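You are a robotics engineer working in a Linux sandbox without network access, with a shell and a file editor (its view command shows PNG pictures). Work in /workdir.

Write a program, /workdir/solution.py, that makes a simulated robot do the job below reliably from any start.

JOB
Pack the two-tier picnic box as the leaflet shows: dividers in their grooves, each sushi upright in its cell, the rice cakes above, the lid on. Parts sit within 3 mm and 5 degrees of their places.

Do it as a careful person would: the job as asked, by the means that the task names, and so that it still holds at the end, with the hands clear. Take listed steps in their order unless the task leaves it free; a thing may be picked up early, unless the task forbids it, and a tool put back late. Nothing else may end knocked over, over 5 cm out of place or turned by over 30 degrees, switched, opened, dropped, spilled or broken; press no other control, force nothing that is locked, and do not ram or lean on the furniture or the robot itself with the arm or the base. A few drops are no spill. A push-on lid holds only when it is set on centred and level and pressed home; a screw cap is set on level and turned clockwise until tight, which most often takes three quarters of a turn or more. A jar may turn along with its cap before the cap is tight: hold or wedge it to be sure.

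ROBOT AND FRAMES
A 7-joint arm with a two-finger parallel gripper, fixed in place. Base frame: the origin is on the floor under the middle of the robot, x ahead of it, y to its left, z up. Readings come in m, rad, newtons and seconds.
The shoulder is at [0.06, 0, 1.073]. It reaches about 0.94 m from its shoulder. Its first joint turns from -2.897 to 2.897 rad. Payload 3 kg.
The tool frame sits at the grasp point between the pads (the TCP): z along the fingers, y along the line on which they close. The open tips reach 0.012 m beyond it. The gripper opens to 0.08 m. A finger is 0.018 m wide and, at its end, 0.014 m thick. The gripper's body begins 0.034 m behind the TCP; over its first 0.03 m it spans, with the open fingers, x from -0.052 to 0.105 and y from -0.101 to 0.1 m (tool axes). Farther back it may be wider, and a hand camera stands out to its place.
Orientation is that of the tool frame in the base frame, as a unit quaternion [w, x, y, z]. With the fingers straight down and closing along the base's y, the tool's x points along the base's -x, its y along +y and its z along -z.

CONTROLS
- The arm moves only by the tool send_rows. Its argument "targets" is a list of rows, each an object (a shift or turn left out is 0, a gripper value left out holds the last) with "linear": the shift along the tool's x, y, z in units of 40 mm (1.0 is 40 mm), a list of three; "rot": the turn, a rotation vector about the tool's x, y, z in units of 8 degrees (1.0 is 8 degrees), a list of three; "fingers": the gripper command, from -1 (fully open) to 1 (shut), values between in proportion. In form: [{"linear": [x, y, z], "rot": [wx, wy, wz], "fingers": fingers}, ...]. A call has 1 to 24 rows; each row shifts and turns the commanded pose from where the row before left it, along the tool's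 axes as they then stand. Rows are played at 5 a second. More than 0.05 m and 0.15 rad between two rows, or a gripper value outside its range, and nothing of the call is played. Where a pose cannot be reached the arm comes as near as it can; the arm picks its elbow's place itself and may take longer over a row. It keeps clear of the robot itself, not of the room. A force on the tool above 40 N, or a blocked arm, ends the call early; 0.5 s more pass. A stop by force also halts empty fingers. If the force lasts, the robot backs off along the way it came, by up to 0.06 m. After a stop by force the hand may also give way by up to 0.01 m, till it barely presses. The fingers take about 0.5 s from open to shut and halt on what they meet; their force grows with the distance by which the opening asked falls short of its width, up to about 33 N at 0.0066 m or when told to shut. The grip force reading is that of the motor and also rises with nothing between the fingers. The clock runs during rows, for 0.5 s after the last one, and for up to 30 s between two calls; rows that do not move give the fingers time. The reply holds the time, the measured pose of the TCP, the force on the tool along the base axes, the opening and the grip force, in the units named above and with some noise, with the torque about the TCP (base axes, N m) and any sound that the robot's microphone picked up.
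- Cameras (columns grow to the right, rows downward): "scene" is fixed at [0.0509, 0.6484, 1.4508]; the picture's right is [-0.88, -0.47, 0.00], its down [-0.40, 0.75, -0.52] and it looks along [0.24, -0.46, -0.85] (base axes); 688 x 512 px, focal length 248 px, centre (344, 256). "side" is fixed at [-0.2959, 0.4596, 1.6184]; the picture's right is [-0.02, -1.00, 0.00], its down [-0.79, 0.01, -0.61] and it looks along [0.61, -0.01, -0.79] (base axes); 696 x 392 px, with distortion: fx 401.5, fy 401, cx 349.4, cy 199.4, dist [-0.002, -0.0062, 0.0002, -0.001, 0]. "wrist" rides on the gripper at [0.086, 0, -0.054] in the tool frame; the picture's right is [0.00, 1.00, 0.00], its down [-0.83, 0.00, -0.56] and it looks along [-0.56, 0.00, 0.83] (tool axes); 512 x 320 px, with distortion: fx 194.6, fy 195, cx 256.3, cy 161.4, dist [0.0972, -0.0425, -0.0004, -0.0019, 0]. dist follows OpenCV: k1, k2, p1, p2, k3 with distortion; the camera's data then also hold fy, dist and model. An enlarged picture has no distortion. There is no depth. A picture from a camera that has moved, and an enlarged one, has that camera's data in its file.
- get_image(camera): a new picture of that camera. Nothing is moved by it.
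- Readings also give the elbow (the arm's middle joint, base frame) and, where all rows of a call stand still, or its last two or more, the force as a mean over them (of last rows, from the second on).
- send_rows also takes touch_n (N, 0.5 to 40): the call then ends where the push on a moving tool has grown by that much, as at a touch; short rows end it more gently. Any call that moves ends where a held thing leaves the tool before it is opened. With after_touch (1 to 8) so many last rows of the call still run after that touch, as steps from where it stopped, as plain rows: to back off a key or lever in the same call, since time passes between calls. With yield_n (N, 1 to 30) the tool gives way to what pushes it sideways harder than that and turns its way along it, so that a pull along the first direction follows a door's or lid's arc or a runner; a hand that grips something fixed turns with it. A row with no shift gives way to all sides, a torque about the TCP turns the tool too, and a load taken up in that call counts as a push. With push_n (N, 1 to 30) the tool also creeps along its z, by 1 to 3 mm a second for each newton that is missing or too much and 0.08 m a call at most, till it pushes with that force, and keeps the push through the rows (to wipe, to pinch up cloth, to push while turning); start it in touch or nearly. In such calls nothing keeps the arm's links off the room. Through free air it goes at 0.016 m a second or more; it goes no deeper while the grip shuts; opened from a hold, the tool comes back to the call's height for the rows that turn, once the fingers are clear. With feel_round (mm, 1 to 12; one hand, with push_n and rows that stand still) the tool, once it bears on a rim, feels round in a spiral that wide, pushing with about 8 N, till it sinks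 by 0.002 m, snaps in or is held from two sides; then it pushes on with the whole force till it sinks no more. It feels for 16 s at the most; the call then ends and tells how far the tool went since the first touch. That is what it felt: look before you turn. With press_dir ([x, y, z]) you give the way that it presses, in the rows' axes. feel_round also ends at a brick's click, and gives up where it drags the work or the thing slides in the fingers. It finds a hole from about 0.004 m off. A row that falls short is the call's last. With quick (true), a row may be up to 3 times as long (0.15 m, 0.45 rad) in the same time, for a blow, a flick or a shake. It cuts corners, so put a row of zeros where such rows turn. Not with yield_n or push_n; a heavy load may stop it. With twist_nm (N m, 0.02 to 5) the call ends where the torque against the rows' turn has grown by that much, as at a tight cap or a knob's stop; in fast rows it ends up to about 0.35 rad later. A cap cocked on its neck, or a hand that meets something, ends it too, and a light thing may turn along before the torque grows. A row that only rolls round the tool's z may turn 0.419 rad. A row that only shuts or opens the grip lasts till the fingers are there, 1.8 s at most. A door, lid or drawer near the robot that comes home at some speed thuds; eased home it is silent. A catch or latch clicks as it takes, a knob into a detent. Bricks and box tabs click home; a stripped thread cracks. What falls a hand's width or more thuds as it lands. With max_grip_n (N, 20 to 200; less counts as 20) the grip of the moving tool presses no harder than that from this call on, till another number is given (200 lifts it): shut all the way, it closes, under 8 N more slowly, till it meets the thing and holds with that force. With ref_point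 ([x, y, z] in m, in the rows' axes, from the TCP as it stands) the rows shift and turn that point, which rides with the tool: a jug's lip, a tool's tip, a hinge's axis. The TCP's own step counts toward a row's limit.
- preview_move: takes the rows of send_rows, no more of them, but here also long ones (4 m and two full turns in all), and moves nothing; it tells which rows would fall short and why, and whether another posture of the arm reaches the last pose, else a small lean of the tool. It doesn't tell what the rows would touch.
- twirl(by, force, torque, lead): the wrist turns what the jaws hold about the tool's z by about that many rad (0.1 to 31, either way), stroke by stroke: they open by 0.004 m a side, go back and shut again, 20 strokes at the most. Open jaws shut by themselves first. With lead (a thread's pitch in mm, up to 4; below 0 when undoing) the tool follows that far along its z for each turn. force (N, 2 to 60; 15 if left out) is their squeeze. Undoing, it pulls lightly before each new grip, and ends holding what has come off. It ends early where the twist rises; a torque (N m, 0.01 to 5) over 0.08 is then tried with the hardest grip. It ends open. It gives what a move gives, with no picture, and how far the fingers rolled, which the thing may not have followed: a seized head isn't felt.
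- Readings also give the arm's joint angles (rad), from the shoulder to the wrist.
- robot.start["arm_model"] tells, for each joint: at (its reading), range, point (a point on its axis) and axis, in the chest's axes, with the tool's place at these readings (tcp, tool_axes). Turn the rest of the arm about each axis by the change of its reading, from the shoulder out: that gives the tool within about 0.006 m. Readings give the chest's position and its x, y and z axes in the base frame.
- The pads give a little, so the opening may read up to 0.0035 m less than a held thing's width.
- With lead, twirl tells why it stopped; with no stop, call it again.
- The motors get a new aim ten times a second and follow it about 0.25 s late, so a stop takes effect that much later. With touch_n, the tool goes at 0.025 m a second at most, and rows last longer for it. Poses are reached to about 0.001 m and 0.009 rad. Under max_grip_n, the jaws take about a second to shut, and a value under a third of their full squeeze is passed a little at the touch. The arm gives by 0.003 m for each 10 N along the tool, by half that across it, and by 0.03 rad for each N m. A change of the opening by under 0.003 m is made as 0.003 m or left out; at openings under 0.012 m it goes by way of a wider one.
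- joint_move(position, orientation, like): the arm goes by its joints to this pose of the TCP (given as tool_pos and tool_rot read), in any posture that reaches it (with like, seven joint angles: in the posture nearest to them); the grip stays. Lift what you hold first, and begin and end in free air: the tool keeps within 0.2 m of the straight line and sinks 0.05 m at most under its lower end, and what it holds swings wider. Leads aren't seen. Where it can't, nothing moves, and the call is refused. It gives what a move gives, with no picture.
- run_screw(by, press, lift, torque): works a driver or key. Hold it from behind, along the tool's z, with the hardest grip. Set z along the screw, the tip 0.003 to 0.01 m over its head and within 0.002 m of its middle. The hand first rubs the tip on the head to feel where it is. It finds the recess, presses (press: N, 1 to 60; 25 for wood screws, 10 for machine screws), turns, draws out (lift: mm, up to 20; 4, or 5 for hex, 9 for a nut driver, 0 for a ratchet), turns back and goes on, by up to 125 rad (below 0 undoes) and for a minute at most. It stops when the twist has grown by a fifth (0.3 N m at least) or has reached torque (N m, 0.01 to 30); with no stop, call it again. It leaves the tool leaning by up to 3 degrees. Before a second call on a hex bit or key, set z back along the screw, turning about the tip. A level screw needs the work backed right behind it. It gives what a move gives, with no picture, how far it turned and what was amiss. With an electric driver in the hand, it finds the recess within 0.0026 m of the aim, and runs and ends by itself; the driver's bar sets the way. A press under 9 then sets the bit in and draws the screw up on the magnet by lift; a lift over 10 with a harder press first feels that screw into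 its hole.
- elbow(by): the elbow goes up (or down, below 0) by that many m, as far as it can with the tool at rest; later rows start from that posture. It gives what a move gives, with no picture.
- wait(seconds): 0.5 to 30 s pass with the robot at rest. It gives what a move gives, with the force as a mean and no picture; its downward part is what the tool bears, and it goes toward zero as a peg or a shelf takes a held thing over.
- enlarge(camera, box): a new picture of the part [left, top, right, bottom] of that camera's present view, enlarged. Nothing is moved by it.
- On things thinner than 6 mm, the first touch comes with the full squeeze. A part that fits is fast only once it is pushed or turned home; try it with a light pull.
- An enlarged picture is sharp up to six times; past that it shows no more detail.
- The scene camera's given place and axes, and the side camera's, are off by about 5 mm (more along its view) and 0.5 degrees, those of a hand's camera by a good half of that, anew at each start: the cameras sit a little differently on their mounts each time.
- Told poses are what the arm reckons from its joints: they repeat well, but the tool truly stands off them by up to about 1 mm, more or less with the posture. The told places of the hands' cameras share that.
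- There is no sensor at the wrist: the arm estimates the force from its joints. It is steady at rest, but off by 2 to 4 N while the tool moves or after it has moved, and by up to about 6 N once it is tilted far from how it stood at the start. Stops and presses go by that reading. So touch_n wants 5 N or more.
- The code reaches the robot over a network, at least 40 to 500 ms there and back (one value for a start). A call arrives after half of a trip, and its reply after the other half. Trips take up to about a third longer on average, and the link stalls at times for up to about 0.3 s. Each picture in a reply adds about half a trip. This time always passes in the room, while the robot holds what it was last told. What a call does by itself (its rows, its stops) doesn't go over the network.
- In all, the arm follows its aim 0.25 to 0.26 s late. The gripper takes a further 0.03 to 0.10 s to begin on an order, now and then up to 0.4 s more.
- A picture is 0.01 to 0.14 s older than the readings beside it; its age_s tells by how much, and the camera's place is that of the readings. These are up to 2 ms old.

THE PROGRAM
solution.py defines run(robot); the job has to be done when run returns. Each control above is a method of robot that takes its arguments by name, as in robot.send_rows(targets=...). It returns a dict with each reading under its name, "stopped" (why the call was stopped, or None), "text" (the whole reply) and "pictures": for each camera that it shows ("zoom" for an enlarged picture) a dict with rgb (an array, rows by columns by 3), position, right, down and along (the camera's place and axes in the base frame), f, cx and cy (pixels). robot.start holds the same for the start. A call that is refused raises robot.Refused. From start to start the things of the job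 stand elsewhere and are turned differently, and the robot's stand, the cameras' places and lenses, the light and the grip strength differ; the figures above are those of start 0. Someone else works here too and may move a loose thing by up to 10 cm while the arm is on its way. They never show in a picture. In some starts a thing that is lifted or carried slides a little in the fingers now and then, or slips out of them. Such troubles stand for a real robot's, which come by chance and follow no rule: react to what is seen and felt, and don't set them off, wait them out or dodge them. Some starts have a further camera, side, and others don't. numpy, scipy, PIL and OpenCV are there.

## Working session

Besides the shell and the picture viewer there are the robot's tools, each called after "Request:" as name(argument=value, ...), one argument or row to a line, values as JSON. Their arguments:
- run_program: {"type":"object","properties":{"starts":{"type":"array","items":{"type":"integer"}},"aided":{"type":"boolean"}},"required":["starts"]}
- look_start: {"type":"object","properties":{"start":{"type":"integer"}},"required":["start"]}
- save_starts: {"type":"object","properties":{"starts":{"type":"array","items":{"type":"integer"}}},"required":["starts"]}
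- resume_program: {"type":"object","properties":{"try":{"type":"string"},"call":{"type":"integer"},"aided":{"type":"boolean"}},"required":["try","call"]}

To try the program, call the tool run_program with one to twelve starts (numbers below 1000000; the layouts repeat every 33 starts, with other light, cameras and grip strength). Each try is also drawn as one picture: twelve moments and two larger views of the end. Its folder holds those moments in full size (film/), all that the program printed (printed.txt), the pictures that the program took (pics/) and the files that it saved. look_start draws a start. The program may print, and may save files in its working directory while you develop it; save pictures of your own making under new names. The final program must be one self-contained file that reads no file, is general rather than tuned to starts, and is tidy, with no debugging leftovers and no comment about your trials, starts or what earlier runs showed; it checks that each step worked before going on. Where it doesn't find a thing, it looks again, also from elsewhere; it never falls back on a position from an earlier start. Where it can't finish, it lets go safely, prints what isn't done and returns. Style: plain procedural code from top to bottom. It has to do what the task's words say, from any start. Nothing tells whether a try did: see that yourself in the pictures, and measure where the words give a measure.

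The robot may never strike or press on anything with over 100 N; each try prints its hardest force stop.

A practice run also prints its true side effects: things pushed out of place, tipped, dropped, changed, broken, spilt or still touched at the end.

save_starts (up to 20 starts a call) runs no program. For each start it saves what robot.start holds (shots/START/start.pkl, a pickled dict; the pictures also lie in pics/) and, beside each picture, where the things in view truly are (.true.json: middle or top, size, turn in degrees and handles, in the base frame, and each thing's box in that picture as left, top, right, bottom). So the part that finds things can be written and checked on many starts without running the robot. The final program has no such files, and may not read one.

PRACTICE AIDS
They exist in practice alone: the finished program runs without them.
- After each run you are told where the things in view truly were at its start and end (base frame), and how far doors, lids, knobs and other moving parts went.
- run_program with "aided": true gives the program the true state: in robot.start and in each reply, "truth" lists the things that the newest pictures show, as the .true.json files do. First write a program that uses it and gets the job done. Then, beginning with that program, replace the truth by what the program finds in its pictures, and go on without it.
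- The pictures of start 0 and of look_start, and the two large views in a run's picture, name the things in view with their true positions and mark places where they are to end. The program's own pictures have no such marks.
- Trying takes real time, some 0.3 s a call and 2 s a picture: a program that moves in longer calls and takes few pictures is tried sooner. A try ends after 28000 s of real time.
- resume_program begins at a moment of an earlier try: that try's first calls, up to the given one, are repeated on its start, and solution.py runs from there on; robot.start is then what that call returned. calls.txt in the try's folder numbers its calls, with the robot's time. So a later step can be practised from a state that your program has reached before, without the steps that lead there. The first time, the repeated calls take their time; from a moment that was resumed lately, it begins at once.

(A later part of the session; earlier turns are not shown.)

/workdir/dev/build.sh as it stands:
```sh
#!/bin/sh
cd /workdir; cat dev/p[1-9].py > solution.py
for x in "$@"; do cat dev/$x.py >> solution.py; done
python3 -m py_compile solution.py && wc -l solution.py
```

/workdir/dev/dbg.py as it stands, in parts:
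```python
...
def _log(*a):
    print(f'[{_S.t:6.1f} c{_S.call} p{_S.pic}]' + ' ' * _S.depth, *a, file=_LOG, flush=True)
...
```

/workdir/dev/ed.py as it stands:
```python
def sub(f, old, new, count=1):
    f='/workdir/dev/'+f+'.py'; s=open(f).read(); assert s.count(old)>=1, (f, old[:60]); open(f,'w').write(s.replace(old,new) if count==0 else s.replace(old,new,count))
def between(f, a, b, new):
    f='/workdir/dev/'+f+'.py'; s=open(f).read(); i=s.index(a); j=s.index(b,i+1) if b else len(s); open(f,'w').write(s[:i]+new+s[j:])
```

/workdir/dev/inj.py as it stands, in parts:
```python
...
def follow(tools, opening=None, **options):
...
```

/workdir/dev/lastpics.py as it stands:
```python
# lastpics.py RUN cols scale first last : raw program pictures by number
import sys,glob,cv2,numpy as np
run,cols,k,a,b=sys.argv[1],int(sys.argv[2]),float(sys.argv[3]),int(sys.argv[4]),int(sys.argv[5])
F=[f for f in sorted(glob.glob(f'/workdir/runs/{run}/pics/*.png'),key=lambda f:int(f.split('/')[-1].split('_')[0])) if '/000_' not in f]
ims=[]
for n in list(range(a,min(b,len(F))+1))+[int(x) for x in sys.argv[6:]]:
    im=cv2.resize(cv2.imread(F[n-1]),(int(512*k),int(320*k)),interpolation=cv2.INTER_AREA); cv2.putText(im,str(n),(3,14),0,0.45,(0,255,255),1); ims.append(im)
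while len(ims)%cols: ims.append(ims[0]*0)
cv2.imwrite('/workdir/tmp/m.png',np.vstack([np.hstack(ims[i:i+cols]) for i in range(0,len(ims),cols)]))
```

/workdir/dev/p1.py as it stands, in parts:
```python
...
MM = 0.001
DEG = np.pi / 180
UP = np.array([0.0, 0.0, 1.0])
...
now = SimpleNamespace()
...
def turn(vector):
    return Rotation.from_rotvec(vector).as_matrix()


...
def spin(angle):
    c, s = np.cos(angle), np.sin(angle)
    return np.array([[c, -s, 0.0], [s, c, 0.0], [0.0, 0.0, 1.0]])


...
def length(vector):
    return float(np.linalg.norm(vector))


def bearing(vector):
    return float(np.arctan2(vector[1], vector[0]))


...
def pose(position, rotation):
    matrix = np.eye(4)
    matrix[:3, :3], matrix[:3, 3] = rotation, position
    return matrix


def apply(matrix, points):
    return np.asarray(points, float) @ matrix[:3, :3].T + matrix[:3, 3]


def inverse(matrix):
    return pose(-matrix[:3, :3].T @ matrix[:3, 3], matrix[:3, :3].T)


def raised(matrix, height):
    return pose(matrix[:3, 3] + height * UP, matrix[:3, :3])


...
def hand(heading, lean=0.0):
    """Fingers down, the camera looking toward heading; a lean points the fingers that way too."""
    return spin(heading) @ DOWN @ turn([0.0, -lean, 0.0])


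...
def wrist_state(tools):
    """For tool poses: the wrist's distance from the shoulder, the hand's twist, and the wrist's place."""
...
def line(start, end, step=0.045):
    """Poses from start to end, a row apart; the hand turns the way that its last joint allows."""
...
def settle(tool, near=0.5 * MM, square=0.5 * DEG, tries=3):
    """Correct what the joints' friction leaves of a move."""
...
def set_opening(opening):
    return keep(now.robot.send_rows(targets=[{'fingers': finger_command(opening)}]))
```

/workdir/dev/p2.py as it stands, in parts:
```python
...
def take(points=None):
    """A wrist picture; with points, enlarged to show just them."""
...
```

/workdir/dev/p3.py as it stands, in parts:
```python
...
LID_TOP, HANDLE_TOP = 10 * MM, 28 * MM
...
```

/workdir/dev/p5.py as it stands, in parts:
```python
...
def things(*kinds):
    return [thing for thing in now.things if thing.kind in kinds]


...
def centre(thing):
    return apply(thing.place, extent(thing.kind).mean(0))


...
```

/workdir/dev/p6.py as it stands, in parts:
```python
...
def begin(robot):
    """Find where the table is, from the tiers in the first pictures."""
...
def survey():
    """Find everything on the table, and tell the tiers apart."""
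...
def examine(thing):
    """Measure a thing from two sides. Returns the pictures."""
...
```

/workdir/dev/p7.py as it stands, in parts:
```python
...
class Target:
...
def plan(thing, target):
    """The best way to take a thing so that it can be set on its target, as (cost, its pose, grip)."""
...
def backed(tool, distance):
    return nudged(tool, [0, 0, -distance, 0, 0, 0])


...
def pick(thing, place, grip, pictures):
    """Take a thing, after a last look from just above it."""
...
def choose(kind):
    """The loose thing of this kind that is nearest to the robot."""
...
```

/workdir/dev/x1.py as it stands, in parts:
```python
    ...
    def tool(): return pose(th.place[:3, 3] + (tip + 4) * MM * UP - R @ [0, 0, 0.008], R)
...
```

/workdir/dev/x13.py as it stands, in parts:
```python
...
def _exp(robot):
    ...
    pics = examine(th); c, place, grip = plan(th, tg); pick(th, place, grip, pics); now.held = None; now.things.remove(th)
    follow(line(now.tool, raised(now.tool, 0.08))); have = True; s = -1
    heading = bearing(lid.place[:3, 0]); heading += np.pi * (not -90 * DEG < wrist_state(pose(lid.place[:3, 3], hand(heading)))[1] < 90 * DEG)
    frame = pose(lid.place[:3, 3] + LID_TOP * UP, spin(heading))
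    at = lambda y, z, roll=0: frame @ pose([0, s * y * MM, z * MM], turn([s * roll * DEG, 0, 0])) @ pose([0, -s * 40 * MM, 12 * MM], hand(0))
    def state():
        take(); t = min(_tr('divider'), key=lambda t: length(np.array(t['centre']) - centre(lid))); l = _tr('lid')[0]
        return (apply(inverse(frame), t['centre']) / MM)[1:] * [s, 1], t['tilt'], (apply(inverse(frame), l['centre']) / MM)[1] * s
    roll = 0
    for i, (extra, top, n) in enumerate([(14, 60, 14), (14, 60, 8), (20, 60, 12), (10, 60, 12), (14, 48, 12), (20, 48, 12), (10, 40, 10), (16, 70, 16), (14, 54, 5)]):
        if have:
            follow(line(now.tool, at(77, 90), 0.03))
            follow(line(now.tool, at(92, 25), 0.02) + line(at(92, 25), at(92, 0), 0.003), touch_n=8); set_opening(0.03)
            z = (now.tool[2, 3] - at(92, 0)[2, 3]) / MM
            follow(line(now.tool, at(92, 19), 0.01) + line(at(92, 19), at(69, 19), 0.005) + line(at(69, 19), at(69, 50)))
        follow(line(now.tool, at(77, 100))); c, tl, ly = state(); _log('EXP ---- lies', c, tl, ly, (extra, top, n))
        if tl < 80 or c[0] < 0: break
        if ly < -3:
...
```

```bash
cd /workdir
cat > dev/x14.py <<'E'

def _tr(kind):
    return [t for t in _S.truth if kind in t['name']]
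def _exp(robot):
    begin(robot); survey(); now.outline = [centre(t)[:2] for t in now.things]
    lid = things('lid')[0]; examine(lid)
    th = choose('short'); tg = Target(things('lower')[0], pose([0, 0, 8 * MM], np.eye(3)))
    pics = examine(th); c, place, grip = plan(th, tg); pick(th, place, grip, pics); now.held = None; now.things.remove(th)
    follow(line(now.tool, raised(now.tool, 0.08))); have = True; s = -1
    heading = bearing(lid.place[:3, 0]); heading += np.pi * (not -90 * DEG < wrist_state(pose(lid.place[:3, 3], hand(heading)))[1] < 90 * DEG)
    frame = pose(lid.place[:3, 3] + LID_TOP * UP, spin(heading))
    def at(y, z, roll=0, off=0): return frame @ pose([0, s * y * MM, z * MM], turn([s * roll * DEG, 0, 0])) @ pose([0, s * off * MM, 12 * MM], hand(0))
    def state():
        take(); t = min(_tr('divider'), key=lambda t: length(np.array(t['centre']) - centre(lid))); l = _tr('lid')[0]
        return (apply(inverse(frame), t['centre']) / MM)[1:] * [s, 1], t['tilt'], (apply(inverse(frame), l['centre']) / MM)[1] * s
    for i, (roll, lap) in enumerate([(22, 7), (22, 9), (12, 8), (12, 10), (0, 9), (0, 7), (22, 5.5)]):
        if have:
            follow(line(now.tool, at(65, 35), 0.02) + line(at(65, 35), at(65, 0), 0.003), touch_n=8); set_opening(0.03)
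            follow(line(now.tool, at(65, 19), 0.01) + line(at(65, 19), at(44, 19), 0.005) + line(at(44, 19), at(44, 50)))
        follow(line(now.tool, at(37, 100))); c, tl, ly = state(); _log('EXP ---- ', (roll, lap), 'lies', c, tl, ly)
        if abs(tl - 90) > 5 or c[0] < 0: break
        if c[0] - ly < 38:
            follow(line(now.tool, at(c[0] + 9, 30)), 0); follow(line(now.tool, at(c[0] + 9, 0), 0.004), touch_n=5)
            p = now.tool; q = pose(p[:3, 3] + frame[:3, 1] * s * 0.025, p[:3, :3]); follow(line(p, q, 0.004) + line(q, at(37, 100))); c, tl, ly = state(); _log('EXP dragged', c, tl, ly)
        follow(line(now.tool, at(c[0], 25)), 0.032); follow(line(now.tool, at(c[0], -3), 0.003), touch_n=6)
        z0 = (now.tool[2, 3] - at(0, 0)[2, 3]) / MM; follow([raised(now.tool, 0.8 * MM)]); set_opening(0); _log('EXP edge', z0, now.opening * 1e3)
        if now.opening < 0.02: break
        rest = at(ly + 7, 18 + z0 + 0.8, -roll, 12 - lap)
        follow(line(now.tool, raised(now.tool, 0.035), 0.01) + line(raised(now.tool, 0.035), raised(rest, 0.012), 0.01) + line(raised(rest, 0.012), rest, 0.003)); settle(rest)
        set_opening(0.03); follow(line(now.tool, backed(rest, 0.03), 0.008) + line(backed(rest, 0.03), at(0, 60)), 0.03)
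        c, tl, ly = state(); _log('EXP leans', c, tl, ly); have = False
        if abs(tl - 90) < 5: continue
        A = lambda y, z: at(ly + y, z0 + z, 0, -30)
        follow(line(now.tool, A(34, 30)), 0.06); follow(line(now.tool, A(34, 1), 0.008) + line(A(34, 1), A(9, 1), 0.003) + [A(9, 1), A(11, 1), A(14, 1)] + line(A(14, 1), A(14, 19.5), 0.008) + line(A(14, 19.5), A(37, 19.5), 0.008))
        settle(A(37, 19.5)); _log('EXP pushed', *state()); set_opening(0); _log('EXP grip', now.opening * 1e3); have = now.opening > MM
        follow(line(now.tool, raised(now.tool, 0.03), 0.015))
_run = _exp
E
dev/build.sh dbg x14
```

```text
1943 solution.py
```

Request:
run_program(
  starts=[34],
  aided=true,
)

```text
start 34: the program ran to its end; ended at 173 s after 85 calls; force stops 0; side effects: none; picture: runs/034_start34/film.png
truly, at the start (base frame, m): lower tier middle [0.548, 0.336, 0.767], turned -45.0 degrees; upper tier middle [0.775, 0.144, 0.765], turned -36.0 degrees; picnic box lid middle [0.39, 0.513, 0.754], turned -45.0 degrees; long notched divider middle [0.463, 0.25, 0.756], turned -45.0 degrees; long notched divider middle [0.443, 0.23, 0.756], turned -45.0 degrees; short notched divider middle [0.423, 0.211, 0.756], turned -45.0 degrees; short notched divider middle [0.403, 0.191, 0.756], turned -45.0 degrees; plain divider middle [0.383, 0.171, 0.756], turned -45.0 degrees; salmon sushi middle [0.279, 0.244, 0.754], turned -139.0 degrees; salmon sushi middle [0.134, 0.621, 0.754], turned -92.0 degrees; tuna sushi middle [0.083, 0.433, 0.754], turned 29.0 degrees; tuna sushi middle [0.236, 0.482, 0.764], turned 151.0 degrees; egg sushi middle [0.06, 0.545, 0.754], turned -128.0 degrees; egg sushi middle [0.325, 0.29, 0.764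], turned 148.0 degrees; cucumber roll middle [0.243, 0.655, 0.753], turned 113.0 degrees; cucumber roll middle [0.145, 0.407, 0.759], turned -17.0 degrees
truly, at the end (base frame, m): lower tier middle [0.548, 0.336, 0.767], turned -45.0 degrees; upper tier middle [0.775, 0.144, 0.765], turned -36.0 degrees; picnic box lid middle [0.394, 0.517, 0.754], turned -45.0 degrees; long notched divider middle [0.463, 0.25, 0.756], turned -45.0 degrees; long notched divider middle [0.443, 0.23, 0.756], turned -45.0 degrees; short notched divider middle [0.423, 0.211, 0.756], turned -45.0 degrees; short notched divider middle [0.418, 0.527, 0.751], turned 135.0 degrees; plain divider middle [0.383, 0.171, 0.756], turned -45.0 degrees; salmon sushi middle [0.279, 0.244, 0.754], turned -139.0 degrees; salmon sushi middle [0.134, 0.621, 0.754], turned -92.0 degrees; tuna sushi middle [0.083, 0.433, 0.754], turned 29.0 degrees; tuna sushi middle [0.236, 0.482, 0.764], turned 151.0 degrees; egg sushi middle [0.06, 0.545, 0.754], turned -128.0 degrees; egg sushi middle [0.325, 0.29, 0.764], turned 148.0 degrees; cucumber roll middle [0.243, 0.655, 0.753], turned 113.0 degrees; cucumber roll middle [0.145, 0.407, 0.759], turned -17.0 degrees
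```

```bash
cd /workdir && grep -n "EXP\|SHORT\|SOUND\|Trace\|Error" runs/034_start34/log.txt | cut -d']' -f2- | sed -E 's/([0-9]\.[0-9])[0-9]+/\1/g' | tr -d '\n' | sed 's/EXP ----/\n/g; s/EXP//g'
```

```text
 
  (22, 7) lies [59.7  1.7] 90 0.9  edge -0.0 22.5  leans [28.6  1.7] 90 6.6 
  (22, 9) lies [28.6  1.7] 90 6.6  dragged [30.7  1.7] 90 6.6  edge 18.7 0.0
```

```bash
cd /workdir && sed -n '34,60p' runs/034_start34/log.txt | cut -c1-220; tail -22 runs/034_start34/calls.txt | cut -c1-150; python3 dev/lastpics.py 034_start34 4 0.7 27 30
```

```text
[ 110.3 c57 p26]  fit check_grip short share 0.87 d[-0.  0.  0.] r[-0.   0.  -0.2] ERR[ 0.4 -0.9 -1.5] tilt0 dyaw-0.7
[ 110.3 c57 p26] pick -> opening 3.1 squeeze 43.0 (0.1s)
[ 131.4 c60 p26] STOP send_rows 15 {'touch_n': 8} stopped in row 12: the force on the tool changed by as much as was asked; the commanded pose now lies on the r F [-0.8  0.   2.6]
[ 136.7 c64 p27] EXP ----  (22, 7) lies [59.7  1.7] 90 0.9601941446379936
[ 143.9 c68 p27] EXP edge -0.020922312927385 22.599999999999998
[ 156.6 c75 p28] EXP leans [28.6  1.7] 90 6.616935636370225
[ 158.5 c77 p29] EXP ----  (22, 9) lies [28.6  1.7] 90 6.616935636370225
[ 163.3 c79 p29] STOP send_rows 10 {'touch_n': 5} stopped in row 10: the force on the tool changed by as much as was asked; the commanded pose now lies on the r F [-0.6  0.2  0.2]
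[ 166.9 c81 p30] EXP dragged [30.7  1.7] 90 6.616935636370225
[ 170.7 c83 p30] STOP send_rows 12 {'touch_n': 6} stopped in row 6: the force on the tool changed by as much as was asked; the commanded pose now lies on the ro F [0.  0.1 1.2]
[ 172.8 c85 p30] EXP edge 18.779077687072654 0.0
[ 172.8 c85 p30] END real 198 cpu 4
64 136.9 s get_image
65 138.6 s send_rows
66 141.8 s send_rows
67 142.7 s send_rows
68 143.9 s send_rows
69 148.6 s send_rows
70 149.6 s send_rows
71 150.5 s send_rows
72 151.5 s send_rows
73 153.5 s send_rows
74 156.6 s send_rows
75 156.8 s get_image
76 158.5 s send_rows
77 158.7 s get_image
78 160.4 s send_rows
79 163.3 s send_rows
80 166.9 s send_rows
81 167.1 s get_image
82 168.8 s send_rows
83 170.7 s send_rows
84 171.7 s send_rows
85 172.8 s send_rows
```

View /workdir/tmp/m.png

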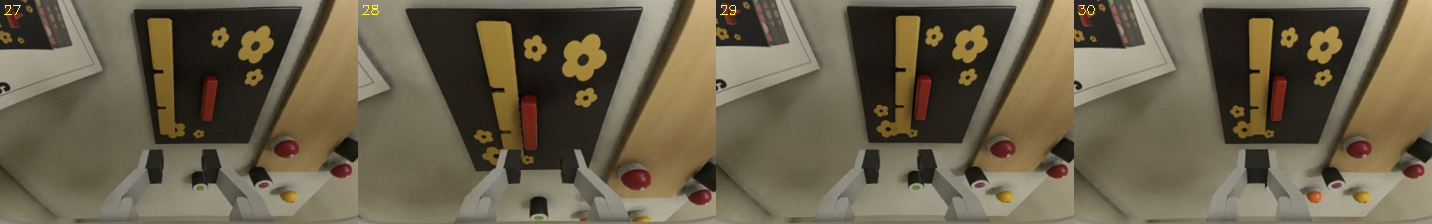

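```bash
cd /workdir && python3 - <<'E'
import sys; sys.path.insert(0,'dev')
from ed import *
sub('x14',"p = now.tool; q = pose(p[:3, 3] + frame[:3, 1] * s * 0.025, p[:3, :3]); follow(line(p, q, 0.004)","p = raised(now.tool, -1.2 * MM); q = pose(p[:3, 3] + frame[:3, 1] * s * 0.025, p[:3, :3]); follow([p, p] + line(p, q, 0.004)")
sub('x14',"follow([raised(now.tool, 0.8 * MM)])","follow([raised(now.tool, 1.2 * MM)])")
sub('x14',"        rest = at(ly + 7, 18 + z0 + 0.8, -roll, 12 - lap)\n","        follow(line(now.tool, raised(now.tool, 0.035), 0.01)); c, tl, ly = state(); _log('EXP held', c, ly, apply(inverse(frame), now.tool[:3, 3])[1:] * [s, 1] / MM)\n        rest = at(ly + 7, 18 + z0 + 1.4, -roll, 12 - lap)\n")
sub('x14',"follow(line(now.tool, raised(now.tool, 0.035), 0.01) + line(raised(now.tool, 0.035), raised(rest, 0.012), 0.01) +","follow(line(now.tool, raised(rest, 0.012), 0.01) +")
sub('x14',"settle(rest)\n        set_opening(0.03);","settle(rest); _log('EXP rest', *state())\n        set_opening(0.027); _log('EXP open', *state());")
sub('x14',"at(65, 35), 0.02) + line(at(65, 35), at(65, 0)","at(55, 35), 0.02) + line(at(55, 35), at(55, 0)")
sub('x14',"at(65, 19), 0.01) + line(at(65, 19), at(44, 19), 0.005) + line(at(44, 19), at(44, 50))","at(55, 19), 0.01) + line(at(55, 19), at(34, 19), 0.005) + line(at(34, 19), at(34, 50))")
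E
dev/build.sh dbg x14
```

```text
1944 solution.py
```

Request:
run_program(
  starts=[34],
  aided=true,
)

```text
start 34: the program ran to its end; ended at 393 s after 225 calls; force stops 0; side effects: pb short1 is still touched; picture: runs/035_start34/film.png
truly, at the start (base frame, m): lower tier middle [0.548, 0.336, 0.767], turned -45.0 degrees; upper tier middle [0.775, 0.144, 0.765], turned -36.0 degrees; picnic box lid middle [0.39, 0.513, 0.754], turned -45.0 degrees; long notched divider middle [0.463, 0.25, 0.756], turned -45.0 degrees; long notched divider middle [0.443, 0.23, 0.756], turned -45.0 degrees; short notched divider middle [0.423, 0.211, 0.756], turned -45.0 degrees; short notched divider middle [0.403, 0.191, 0.756], turned -45.0 degrees; plain divider middle [0.383, 0.171, 0.756], turned -45.0 degrees; salmon sushi middle [0.279, 0.244, 0.754], turned -139.0 degrees; salmon sushi middle [0.134, 0.621, 0.754], turned -92.0 degrees; tuna sushi middle [0.083, 0.433, 0.754], turned 29.0 degrees; tuna sushi middle [0.236, 0.482, 0.764], turned 151.0 degrees; egg sushi middle [0.06, 0.545, 0.754], turned -128.0 degrees; egg sushi middle [0.325, 0.29, 0.764], turned 148.0 degrees; cucumber roll middle [0.243, 0.655, 0.753], turned 113.0 degrees; cucumber roll middle [0.145, 0.407, 0.759], turned -17.0 degrees
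truly, at the end (base frame, m): lower tier middle [0.548, 0.336, 0.767], turned -45.0 degrees; upper tier middle [0.775, 0.144, 0.765], turned -36.0 degrees; picnic box lid middle [0.381, 0.504, 0.754], turned -45.0 degrees; long notched divider middle [0.463, 0.25, 0.756], turned -45.0 degrees; long notched divider middle [0.443, 0.23, 0.756], turned -45.0 degrees; short notched divider middle [0.423, 0.211, 0.756], turned -45.0 degrees; short notched divider middle [0.393, 0.505, 0.791], turned 135.0 degrees; plain divider middle [0.383, 0.171, 0.756], turned -45.0 degrees; salmon sushi middle [0.279, 0.244, 0.754], turned -139.0 degrees; salmon sushi middle [0.134, 0.621, 0.754], turned -92.0 degrees; tuna sushi middle [0.083, 0.433, 0.754], turned 29.0 degrees; tuna sushi middle [0.236, 0.482, 0.764], turned 151.0 degrees; egg sushi middle [0.06, 0.545, 0.754], turned -128.0 degrees; egg sushi middle [0.325, 0.29, 0.764], turned 148.0 degrees; cucumber roll middle [0.243, 0.655, 0.753], turned 113.0 degrees; cucumber roll middle [0.145, 0.407, 0.759], turned -17.0 degrees
```

```bash
cd /workdir && grep -n "EXP\|SHORT\|SOUND\|Trace\|Error" runs/035_start34/log.txt | cut -d']' -f2- | sed -E 's/([0-9]\.[0-9])[0-9]+/\1/g' | tr -d '\n' | sed 's/EXP ----/\n/g; s/EXP//g'
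```

```text
 
  (22, 7) lies [42.   1.7] 90 0.9  edge 0.0 22.5  held [42.  36.7] 0.9 [40.5 47.9]  rest [13.8 18.7] 68 0.9  open [22.2  1.7] 90 0.9  leans [22.2  1.7] 90 0.9 
  (22, 9) lies [22.2  1.7] 90 0.9  dragged [45.6  1.7] 90 0.9  edge -0.1 22.5  held [45.6 36.7] 0.9 [43.7 47.7]  rest [11.6 18.7] 68 0.9  open [11.6 11.7] 18 0.9  leans [11.6 11.7] 18 0.9  pushed [ 7.4 11.7] 0 -1.8  grip 2.7 
  (12, 8) lies [42.7  1.7] 90 -4.6  edge 0.0 22.5  held [42.7 34.7] -3.2 [41.  45.1]  rest [ 8.1 19.7] 78 -3.2  open [ 8.8 11.7] 23 -3.2  leans [ 8.8 11.7] 23 -3.2  pushed [ 5.3 11.7] 0 -3.9  grip 2.7 
  (12, 10) lies [22.2  1.7] 90 -5.4  dragged [46.3  1.7] 90 -5.4  edge -0.1 22.5  held [47.  37.7] -4.6 [44.7 48. ]  rest [ 4.6 19.7] 78 -5.4  open [18.   1.7] 90 -5.4  leans [18.   1.7] 90 -5.4 
  (0, 9) lies [18.   1.7] 90 -5.4  dragged [40.6  1.7] 90 -5.4  edge -0.3 22.5  held [40.6 36.7] -5.4 [38.6 47.7]  rest [ 4.6 20.7] 90 -5.4  open [ 6.  11.7] 17 -5.4  leans [ 6.  11.7] 17 -5.4  pushed [ 3.1 11.7] 0 -6.1  grip 2.7 
  (0, 7) lies [47.   1.7] 90 -8.2  edge -0.0 22.5  held [47.7 36.7] -8.2 [45.3 47.7]  rest [ 3.8 20.7] 90 -8.2  open [ 4.5 10.7] 24 -8.2  leans [15.2  1.7] 90 -9.6 
  (22, 5.5) lies [15.2  1.7] 90 -9.6  dragged [39.2  1.7] 90 -9.6  edge 0.0 22.5  held [39.2 35.7] -9.6 [37.2 44.9]  rest [ 4.5 18.7] 68 -9.6  open [ 4.5 10.7] 32 -9.6  leans [ 4.5 10.7] 32 -9.6  pushed [-2.5 11.7] 0 -11.0  grip 2.7
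```

```bash
cd /workdir
python3 - <<'E'
import sys; sys.path.insert(0,'dev')
from ed import *
sub('x14',"for i, (roll, lap) in enumerate([(22, 7), (22, 9), (12, 8), (12, 10), (0, 9), (0, 7), (22, 5.5)]):","roll = 0\n    for i, (lap, wide, press) in enumerate([(9, 27, 0), (9, 34, 0), (10.5, 27, 0), (9, 27, 1), (10.5, 34, 1), (7.5, 34, 1)] * 2):")
sub('x14',"(roll, lap), 'lies', c, tl, ly)","(lap, wide, press))")
sub('x14',"18 + z0 + 1.4, -roll, 12 - lap)","18 + z0 + 1.4 - press, -roll, 12 - lap - (c[0] - apply(inverse(frame), now.tool[:3, 3])[1] * s / MM))")
sub('x14',"_log('EXP held', c, ly, apply(inverse(frame), now.tool[:3, 3])[1:] * [s, 1] / MM)","")
sub('x14',"; _log('EXP rest', *state())","")
sub('x14',"set_opening(0.027); _log('EXP open', *state());","set_opening(wide * MM); _log('EXP open', state()[1]);")
sub('x14',"_log('EXP leans', c, tl, ly)","_log('EXP leans', tl)")
sub('x14',"_log('EXP pushed', *state()); ","")
sub('x14',"; _log('EXP dragged', c, tl, ly)","")
sub('x14',"; _log('EXP edge', z0, now.opening * 1e3)","")
sub('x14',"+ line(backed(rest, 0.03), at(0, 60)), 0.03)","+ line(backed(rest, 0.03), at(0, 60)))")
sub('x14',"        follow(line(now.tool, at(37, 100))); c, tl, ly = state(); _log('EXP ---- '","        follow(line(now.tool, at(37, 100))); c, tl, ly = state(); frame = frame @ pose([0, s * ly * MM, 0], np.eye(3)); c, tl, ly = state(); _log('EXP ---- '")
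sub('x14',"th = choose('short')","th = choose('short' if now.table_bearing > 0.3 else 'long')")
E
dev/build.sh dbg x14
```

```text
1945 solution.py
```

Request:
run_program(
  starts=[34,4],
  aided=true,
)

```text
start 34: the program ran to its end; ended at 458 s after 274 calls; force stops 0; side effects: pb short1 is still touched; picture: runs/036_start34/film.png
truly, at the start (base frame, m): lower tier middle [0.548, 0.336, 0.767], turned -45.0 degrees; upper tier middle [0.775, 0.144, 0.765], turned -36.0 degrees; picnic box lid middle [0.39, 0.513, 0.754], turned -45.0 degrees; long notched divider middle [0.463, 0.25, 0.756], turned -45.0 degrees; long notched divider middle [0.443, 0.23, 0.756], turned -45.0 degrees; short notched divider middle [0.423, 0.211, 0.756], turned -45.0 degrees; short notched divider middle [0.403, 0.191, 0.756], turned -45.0 degrees; plain divider middle [0.383, 0.171, 0.756], turned -45.0 degrees; salmon sushi middle [0.279, 0.244, 0.754], turned -139.0 degrees; salmon sushi middle [0.134, 0.621, 0.754], turned -92.0 degrees; tuna sushi middle [0.083, 0.433, 0.754], turned 29.0 degrees; tuna sushi middle [0.236, 0.482, 0.764], turned 151.0 degrees; egg sushi middle [0.06, 0.545, 0.754], turned -128.0 degrees; egg sushi middle [0.325, 0.29, 0.764], turned 148.0 degrees; cucumber roll middle [0.243, 0.655, 0.753], turned 113.0 degrees; cucumber roll middle [0.145, 0.407, 0.759], turned -17.0 degrees
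truly, at the end (base frame, m): lower tier middle [0.548, 0.336, 0.767], turned -45.0 degrees; upper tier middle [0.775, 0.144, 0.765], turned -36.0 degrees; picnic box lid middle [0.385, 0.509, 0.754], turned -45.0 degrees; long notched divider middle [0.463, 0.25, 0.756], turned -45.0 degrees; long notched divider middle [0.443, 0.23, 0.756], turned -45.0 degrees; short notched divider middle [0.423, 0.211, 0.756], turned -45.0 degrees; short notched divider middle [0.398, 0.516, 0.761], turned 135.0 degrees; plain divider middle [0.383, 0.171, 0.756], turned -45.0 degrees; salmon sushi middle [0.279, 0.244, 0.754], turned -139.0 degrees; salmon sushi middle [0.134, 0.621, 0.754], turned -92.0 degrees; tuna sushi middle [0.083, 0.433, 0.754], turned 29.0 degrees; tuna sushi middle [0.236, 0.482, 0.764], turned 151.0 degrees; egg sushi middle [0.06, 0.545, 0.754], turned -128.0 degrees; egg sushi middle [0.325, 0.29, 0.764], turned 148.0 degrees; cucumber roll middle [0.243, 0.655, 0.753], turned 113.0 degrees; cucumber roll middle [0.145, 0.407, 0.759], turned -17.0 degrees

start 4: the program ran to its end; ended at 577 s after 374 calls; force stops 0; side effects: pb short1 is still touched; picture: runs/036_start4/film.png
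truly, at the start (base frame, m): lower tier middle [0.537, 0.396, 0.767], turned 111.0 degrees; upper tier middle [0.712, 0.209, 0.765], turned 133.0 degrees; picnic box lid middle [0.381, 0.572, 0.754], turned -144.0 degrees; long notched divider middle [0.427, 0.286, 0.756], turned -45.0 degrees; long notched divider middle [0.407, 0.266, 0.756], turned -45.0 degrees; short notched divider middle [0.387, 0.246, 0.756], turned -45.0 degrees; short notched divider middle [0.368, 0.226, 0.756], turned -45.0 degrees; plain divider middle [0.348, 0.206, 0.756], turned -45.0 degrees; salmon sushi middle [0.038, 0.601, 0.754], turned -16.0 degrees; salmon sushi middle [0.195, 0.403, 0.764], turned -112.0 degrees; tuna sushi middle [0.151, 0.37, 0.754], turned 127.0 degrees; tuna sushi middle [0.114, 0.677, 0.754], turned -51.0 degrees; egg sushi middle [0.309, 0.361, 0.764], turned 26.0 degrees; egg sushi middle [0.254, 0.649, 0.754], turned 83.0 degrees; cucumber roll middle [0.206, 0.304, 0.753], turned 156.0 degrees; cucumber roll middle [0.137, 0.445, 0.763], turned 63.0 degrees
truly, at the end (base frame, m): lower tier middle [0.537, 0.396, 0.767], turned 111.0 degrees; upper tier middle [0.712, 0.209, 0.765], turned 133.0 degrees; picnic box lid middle [0.362, 0.604, 0.754], turned -144.0 degrees; long notched divider middle [0.427, 0.286, 0.756], turned -45.0 degrees; long notched divider middle [0.407, 0.266, 0.756], turned -45.0 degrees; short notched divider middle [0.387, 0.246, 0.756], turned -45.0 degrees; short notched divider middle [0.365, 0.592, 0.792], turned 36.0 degrees; plain divider middle [0.348, 0.206, 0.756], turned -45.0 degrees; salmon sushi middle [0.038, 0.601, 0.754], turned -16.0 degrees; salmon sushi middle [0.195, 0.403, 0.764], turned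 -112.0 degrees; tuna sushi middle [0.151, 0.37, 0.754], turned 127.0 degrees; tuna sushi middle [0.114, 0.677, 0.754], turned -51.0 degrees; egg sushi middle [0.309, 0.361, 0.764], turned 26.0 degrees; egg sushi middle [0.254, 0.649, 0.754], turned 83.0 degrees; cucumber roll middle [0.206, 0.304, 0.753], turned 156.0 degrees; cucumber roll middle [0.137, 0.445, 0.763], turned 63.0 degrees
```

```bash
cd /workdir && for r in runs/036*; do grep -n "EXP\|SHORT\|SOUND\|Trace\|Error" $r/log.txt | cut -d']' -f2- | sed -E 's/([0-9]\.[0-9])[0-9]+/\1/g' | tr -d '\n' | sed 's/EXP ----/\n/g; s/EXP//g'; echo; done
```

```text
 
  (9, 27, 0)  open 19  leans 19  grip 2.7 
  (9, 34, 0)  open 19  leans 90 
  (10.5, 27, 0)  open 167  leans 167  grip 2.7 
  (9, 27, 1)  open 90  leans 90 
  (10.5, 34, 1)  open 90  leans 90 
  (7.5, 34, 1)  open 156  leans 90 
  (9, 27, 0)  open 90  leans 90 
  (9, 34, 0)  open 22  leans 22  grip 2.3 
  (10.5, 27, 0)  open 90  leans 90 
  (9, 27, 1)
   SHORT , approached as far as the arm can: row 1 chest position: [0.0, 0.0, 1.0] chest axes: [[1.0, 0.0, 0.0], [0.0, 1.0, 0.0], [0.0,  
  (9, 27, 0)  open 26  leans 26  grip 2.8 
  (9, 34, 0)  open 30  leans 30  grip 2.8 
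  (10.5, 27, 0)  open 0  leans 0  grip 2.8 
  (9, 27, 1)  open 22  leans 22  grip 2.8 
  (10.5, 34, 1)  open 154  leans 90 
  (7.5, 34, 1)  open 90  leans 90 
  (9, 27, 0)  open 33  leans 33  grip 2.8 
  (9, 34, 0)  open 31  leans 31  grip 2.8 
  (10.5, 27, 0)  open 20  leans 20  grip 2.8 
  (9, 27, 1)  open 18  leans 18  grip 2.8 
  (10.5, 34, 1)  open 20  leans 20  grip 2.8 
  (7.5, 34, 1)  open 25  leans 25  grip 2.8
```

```bash
cd /workdir && python3 - <<'E'
import sys; sys.path.insert(0,'dev')
from ed import *
sub('x14',"for i, (lap, wide, press) in enumerate([(9, 27, 0), (9, 34, 0), (10.5, 27, 0), (9, 27, 1), (10.5, 34, 1), (7.5, 34, 1)] * 2):","press = 0\n    for i, (lap, wide, shift) in enumerate([(9, 27, 3), (8, 27, 2), (7, 27, 1), (9, 27, 0)] * 3):")
sub('x14',"(lap, wide, press))","(lap, wide, shift))")
between('x14',"set_opening(wide * MM); _log","_run = _exp","""set_opening(wide * MM); c, tl, ly = state(); _log('EXP open', c[0] - ly, tl)
        follow([pose(rest[:3, 3] + s * shift * MM * frame[:3, 1], rest[:3, :3])]); set_opening(0); set_opening(0); have = now.opening > MM
        follow(line(now.tool, raised(now.tool, 0.03), 0.015)); _log('EXP grip', now.opening * 1e3, state()[1])
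""")
sub('x14',"at(55, 19), 0.01) + line(at(55, 19), at(34, 19), 0.005) + line(at(34, 19), at(34, 50))","at(55, 20.5), 0.01) + line(at(55, 20.5), at(31, 20.5), 0.005) + line(at(31, 20.5), at(31, 50))")
E
dev/build.sh dbg x14
```

```text
1942 solution.py
```

Request:
run_program(
  starts=[34,4],
  aided=true,
)

```text
start 34: the program ran to its end; ended at 162 s after 86 calls; force stops 0; side effects: none; picture: runs/037_start34/film.png
truly, at the start (base frame, m): lower tier middle [0.548, 0.336, 0.767], turned -45.0 degrees; upper tier middle [0.775, 0.144, 0.765], turned -36.0 degrees; picnic box lid middle [0.39, 0.513, 0.754], turned -45.0 degrees; long notched divider middle [0.463, 0.25, 0.756], turned -45.0 degrees; long notched divider middle [0.443, 0.23, 0.756], turned -45.0 degrees; short notched divider middle [0.423, 0.211, 0.756], turned -45.0 degrees; short notched divider middle [0.403, 0.191, 0.756], turned -45.0 degrees; plain divider middle [0.383, 0.171, 0.756], turned -45.0 degrees; salmon sushi middle [0.279, 0.244, 0.754], turned -139.0 degrees; salmon sushi middle [0.134, 0.621, 0.754], turned -92.0 degrees; tuna sushi middle [0.083, 0.433, 0.754], turned 29.0 degrees; tuna sushi middle [0.236, 0.482, 0.764], turned 151.0 degrees; egg sushi middle [0.06, 0.545, 0.754], turned -128.0 degrees; egg sushi middle [0.325, 0.29, 0.764], turned 148.0 degrees; cucumber roll middle [0.243, 0.655, 0.753], turned 113.0 degrees; cucumber roll middle [0.145, 0.407, 0.759], turned -17.0 degrees
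truly, at the end (base frame, m): lower tier middle [0.548, 0.336, 0.767], turned -45.0 degrees; upper tier middle [0.775, 0.144, 0.765], turned -36.0 degrees; picnic box lid middle [0.393, 0.516, 0.754], turned -45.0 degrees; long notched divider middle [0.463, 0.25, 0.756], turned -45.0 degrees; long notched divider middle [0.443, 0.23, 0.756], turned -45.0 degrees; short notched divider middle [0.423, 0.211, 0.756], turned -45.0 degrees; short notched divider middle [0.407, 0.518, 0.761], turned 135.0 degrees; plain divider middle [0.383, 0.171, 0.756], turned -45.0 degrees; salmon sushi middle [0.279, 0.244, 0.754], turned -139.0 degrees; salmon sushi middle [0.134, 0.621, 0.754], turned -92.0 degrees; tuna sushi middle [0.083, 0.433, 0.754], turned 29.0 degrees; tuna sushi middle [0.236, 0.482, 0.764], turned 151.0 degrees; egg sushi middle [0.06, 0.545, 0.754], turned -128.0 degrees; egg sushi middle [0.325, 0.29, 0.764], turned 148.0 degrees; cucumber roll middle [0.243, 0.655, 0.753], turned 113.0 degrees; cucumber roll middle [0.145, 0.407, 0.759], turned -17.0 degrees

start 4: the program ran to its end; ended at 450 s after 332 calls; force stops 0; side effects: none; picture: runs/037_start4/film.png
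truly, at the start (base frame, m): lower tier middle [0.537, 0.396, 0.767], turned 111.0 degrees; upper tier middle [0.712, 0.209, 0.765], turned 133.0 degrees; picnic box lid middle [0.381, 0.572, 0.754], turned -144.0 degrees; long notched divider middle [0.427, 0.286, 0.756], turned -45.0 degrees; long notched divider middle [0.407, 0.266, 0.756], turned -45.0 degrees; short notched divider middle [0.387, 0.246, 0.756], turned -45.0 degrees; short notched divider middle [0.368, 0.226, 0.756], turned -45.0 degrees; plain divider middle [0.348, 0.206, 0.756], turned -45.0 degrees; salmon sushi middle [0.038, 0.601, 0.754], turned -16.0 degrees; salmon sushi middle [0.195, 0.403, 0.764], turned -112.0 degrees; tuna sushi middle [0.151, 0.37, 0.754], turned 127.0 degrees; tuna sushi middle [0.114, 0.677, 0.754], turned -51.0 degrees; egg sushi middle [0.309, 0.361, 0.764], turned 26.0 degrees; egg sushi middle [0.254, 0.649, 0.754], turned 83.0 degrees; cucumber roll middle [0.206, 0.304, 0.753], turned 156.0 degrees; cucumber roll middle [0.137, 0.445, 0.763], turned 63.0 degrees
truly, at the end (base frame, m): lower tier middle [0.537, 0.396, 0.767], turned 111.0 degrees; upper tier middle [0.712, 0.209, 0.765], turned 133.0 degrees; picnic box lid middle [0.407, 0.545, 0.754], turned -144.0 degrees; long notched divider middle [0.427, 0.286, 0.756], turned -45.0 degrees; long notched divider middle [0.407, 0.266, 0.756], turned -45.0 degrees; short notched divider middle [0.387, 0.246, 0.756], turned -45.0 degrees; short notched divider middle [0.413, 0.506, 0.751], turned 36.0 degrees; plain divider middle [0.348, 0.206, 0.756], turned -45.0 degrees; salmon sushi middle [0.038, 0.601, 0.754], turned -16.0 degrees; salmon sushi middle [0.195, 0.403, 0.764], turned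 -112.0 degrees; tuna sushi middle [0.151, 0.37, 0.754], turned 127.0 degrees; tuna sushi middle [0.114, 0.677, 0.754], turned -51.0 degrees; egg sushi middle [0.309, 0.361, 0.764], turned 26.0 degrees; egg sushi middle [0.254, 0.649, 0.754], turned 83.0 degrees; cucumber roll middle [0.206, 0.304, 0.753], turned 156.0 degrees; cucumber roll middle [0.137, 0.445, 0.763], turned 63.0 degrees
```

```bash
cd /workdir && for r in runs/037*; do grep -n "EXP\|SOUND\|Trace\|Error" $r/log.txt | cut -d']' -f2- | sed -E 's/([0-9]\.[0-9])[0-9]+/\1/g' | tr -d '\n' | sed 's/EXP ----/\n/g; s/EXP//g'; echo; done
```

```text
 
  (9, 27, 3)  open 17.7 1  grip 0.0 0 
  (8, 27, 2)
 
  (9, 27, 3)  open 13.3 31  grip 0.0 90 
  (8, 27, 2)  open 20.5 90  grip 0.0 90 
  (7, 27, 1)  open 19.3 90  grip 0.0 90 
  (9, 27, 0)  open 20.4 90  grip 0.0 90 
  (9, 27, 3)  open 11.8 22  grip 2.6 7 
  (8, 27, 2)  open 21.4 90  grip 0.0 90 
  (7, 27, 1)  open 31.6 90  grip 0.0 90 
  (9, 27, 0)  open 27.2 90  grip 0.0 90 
  (9, 27, 3)  open 24.4 90  grip 0.0 90 
  (8, 27, 2)  open 24.3 90  grip 0.0 90 
  (7, 27, 1)  open 25.5 90  grip 0.0 90 
  (9, 27, 0)  open 15.1 36  grip 0.0 90
```

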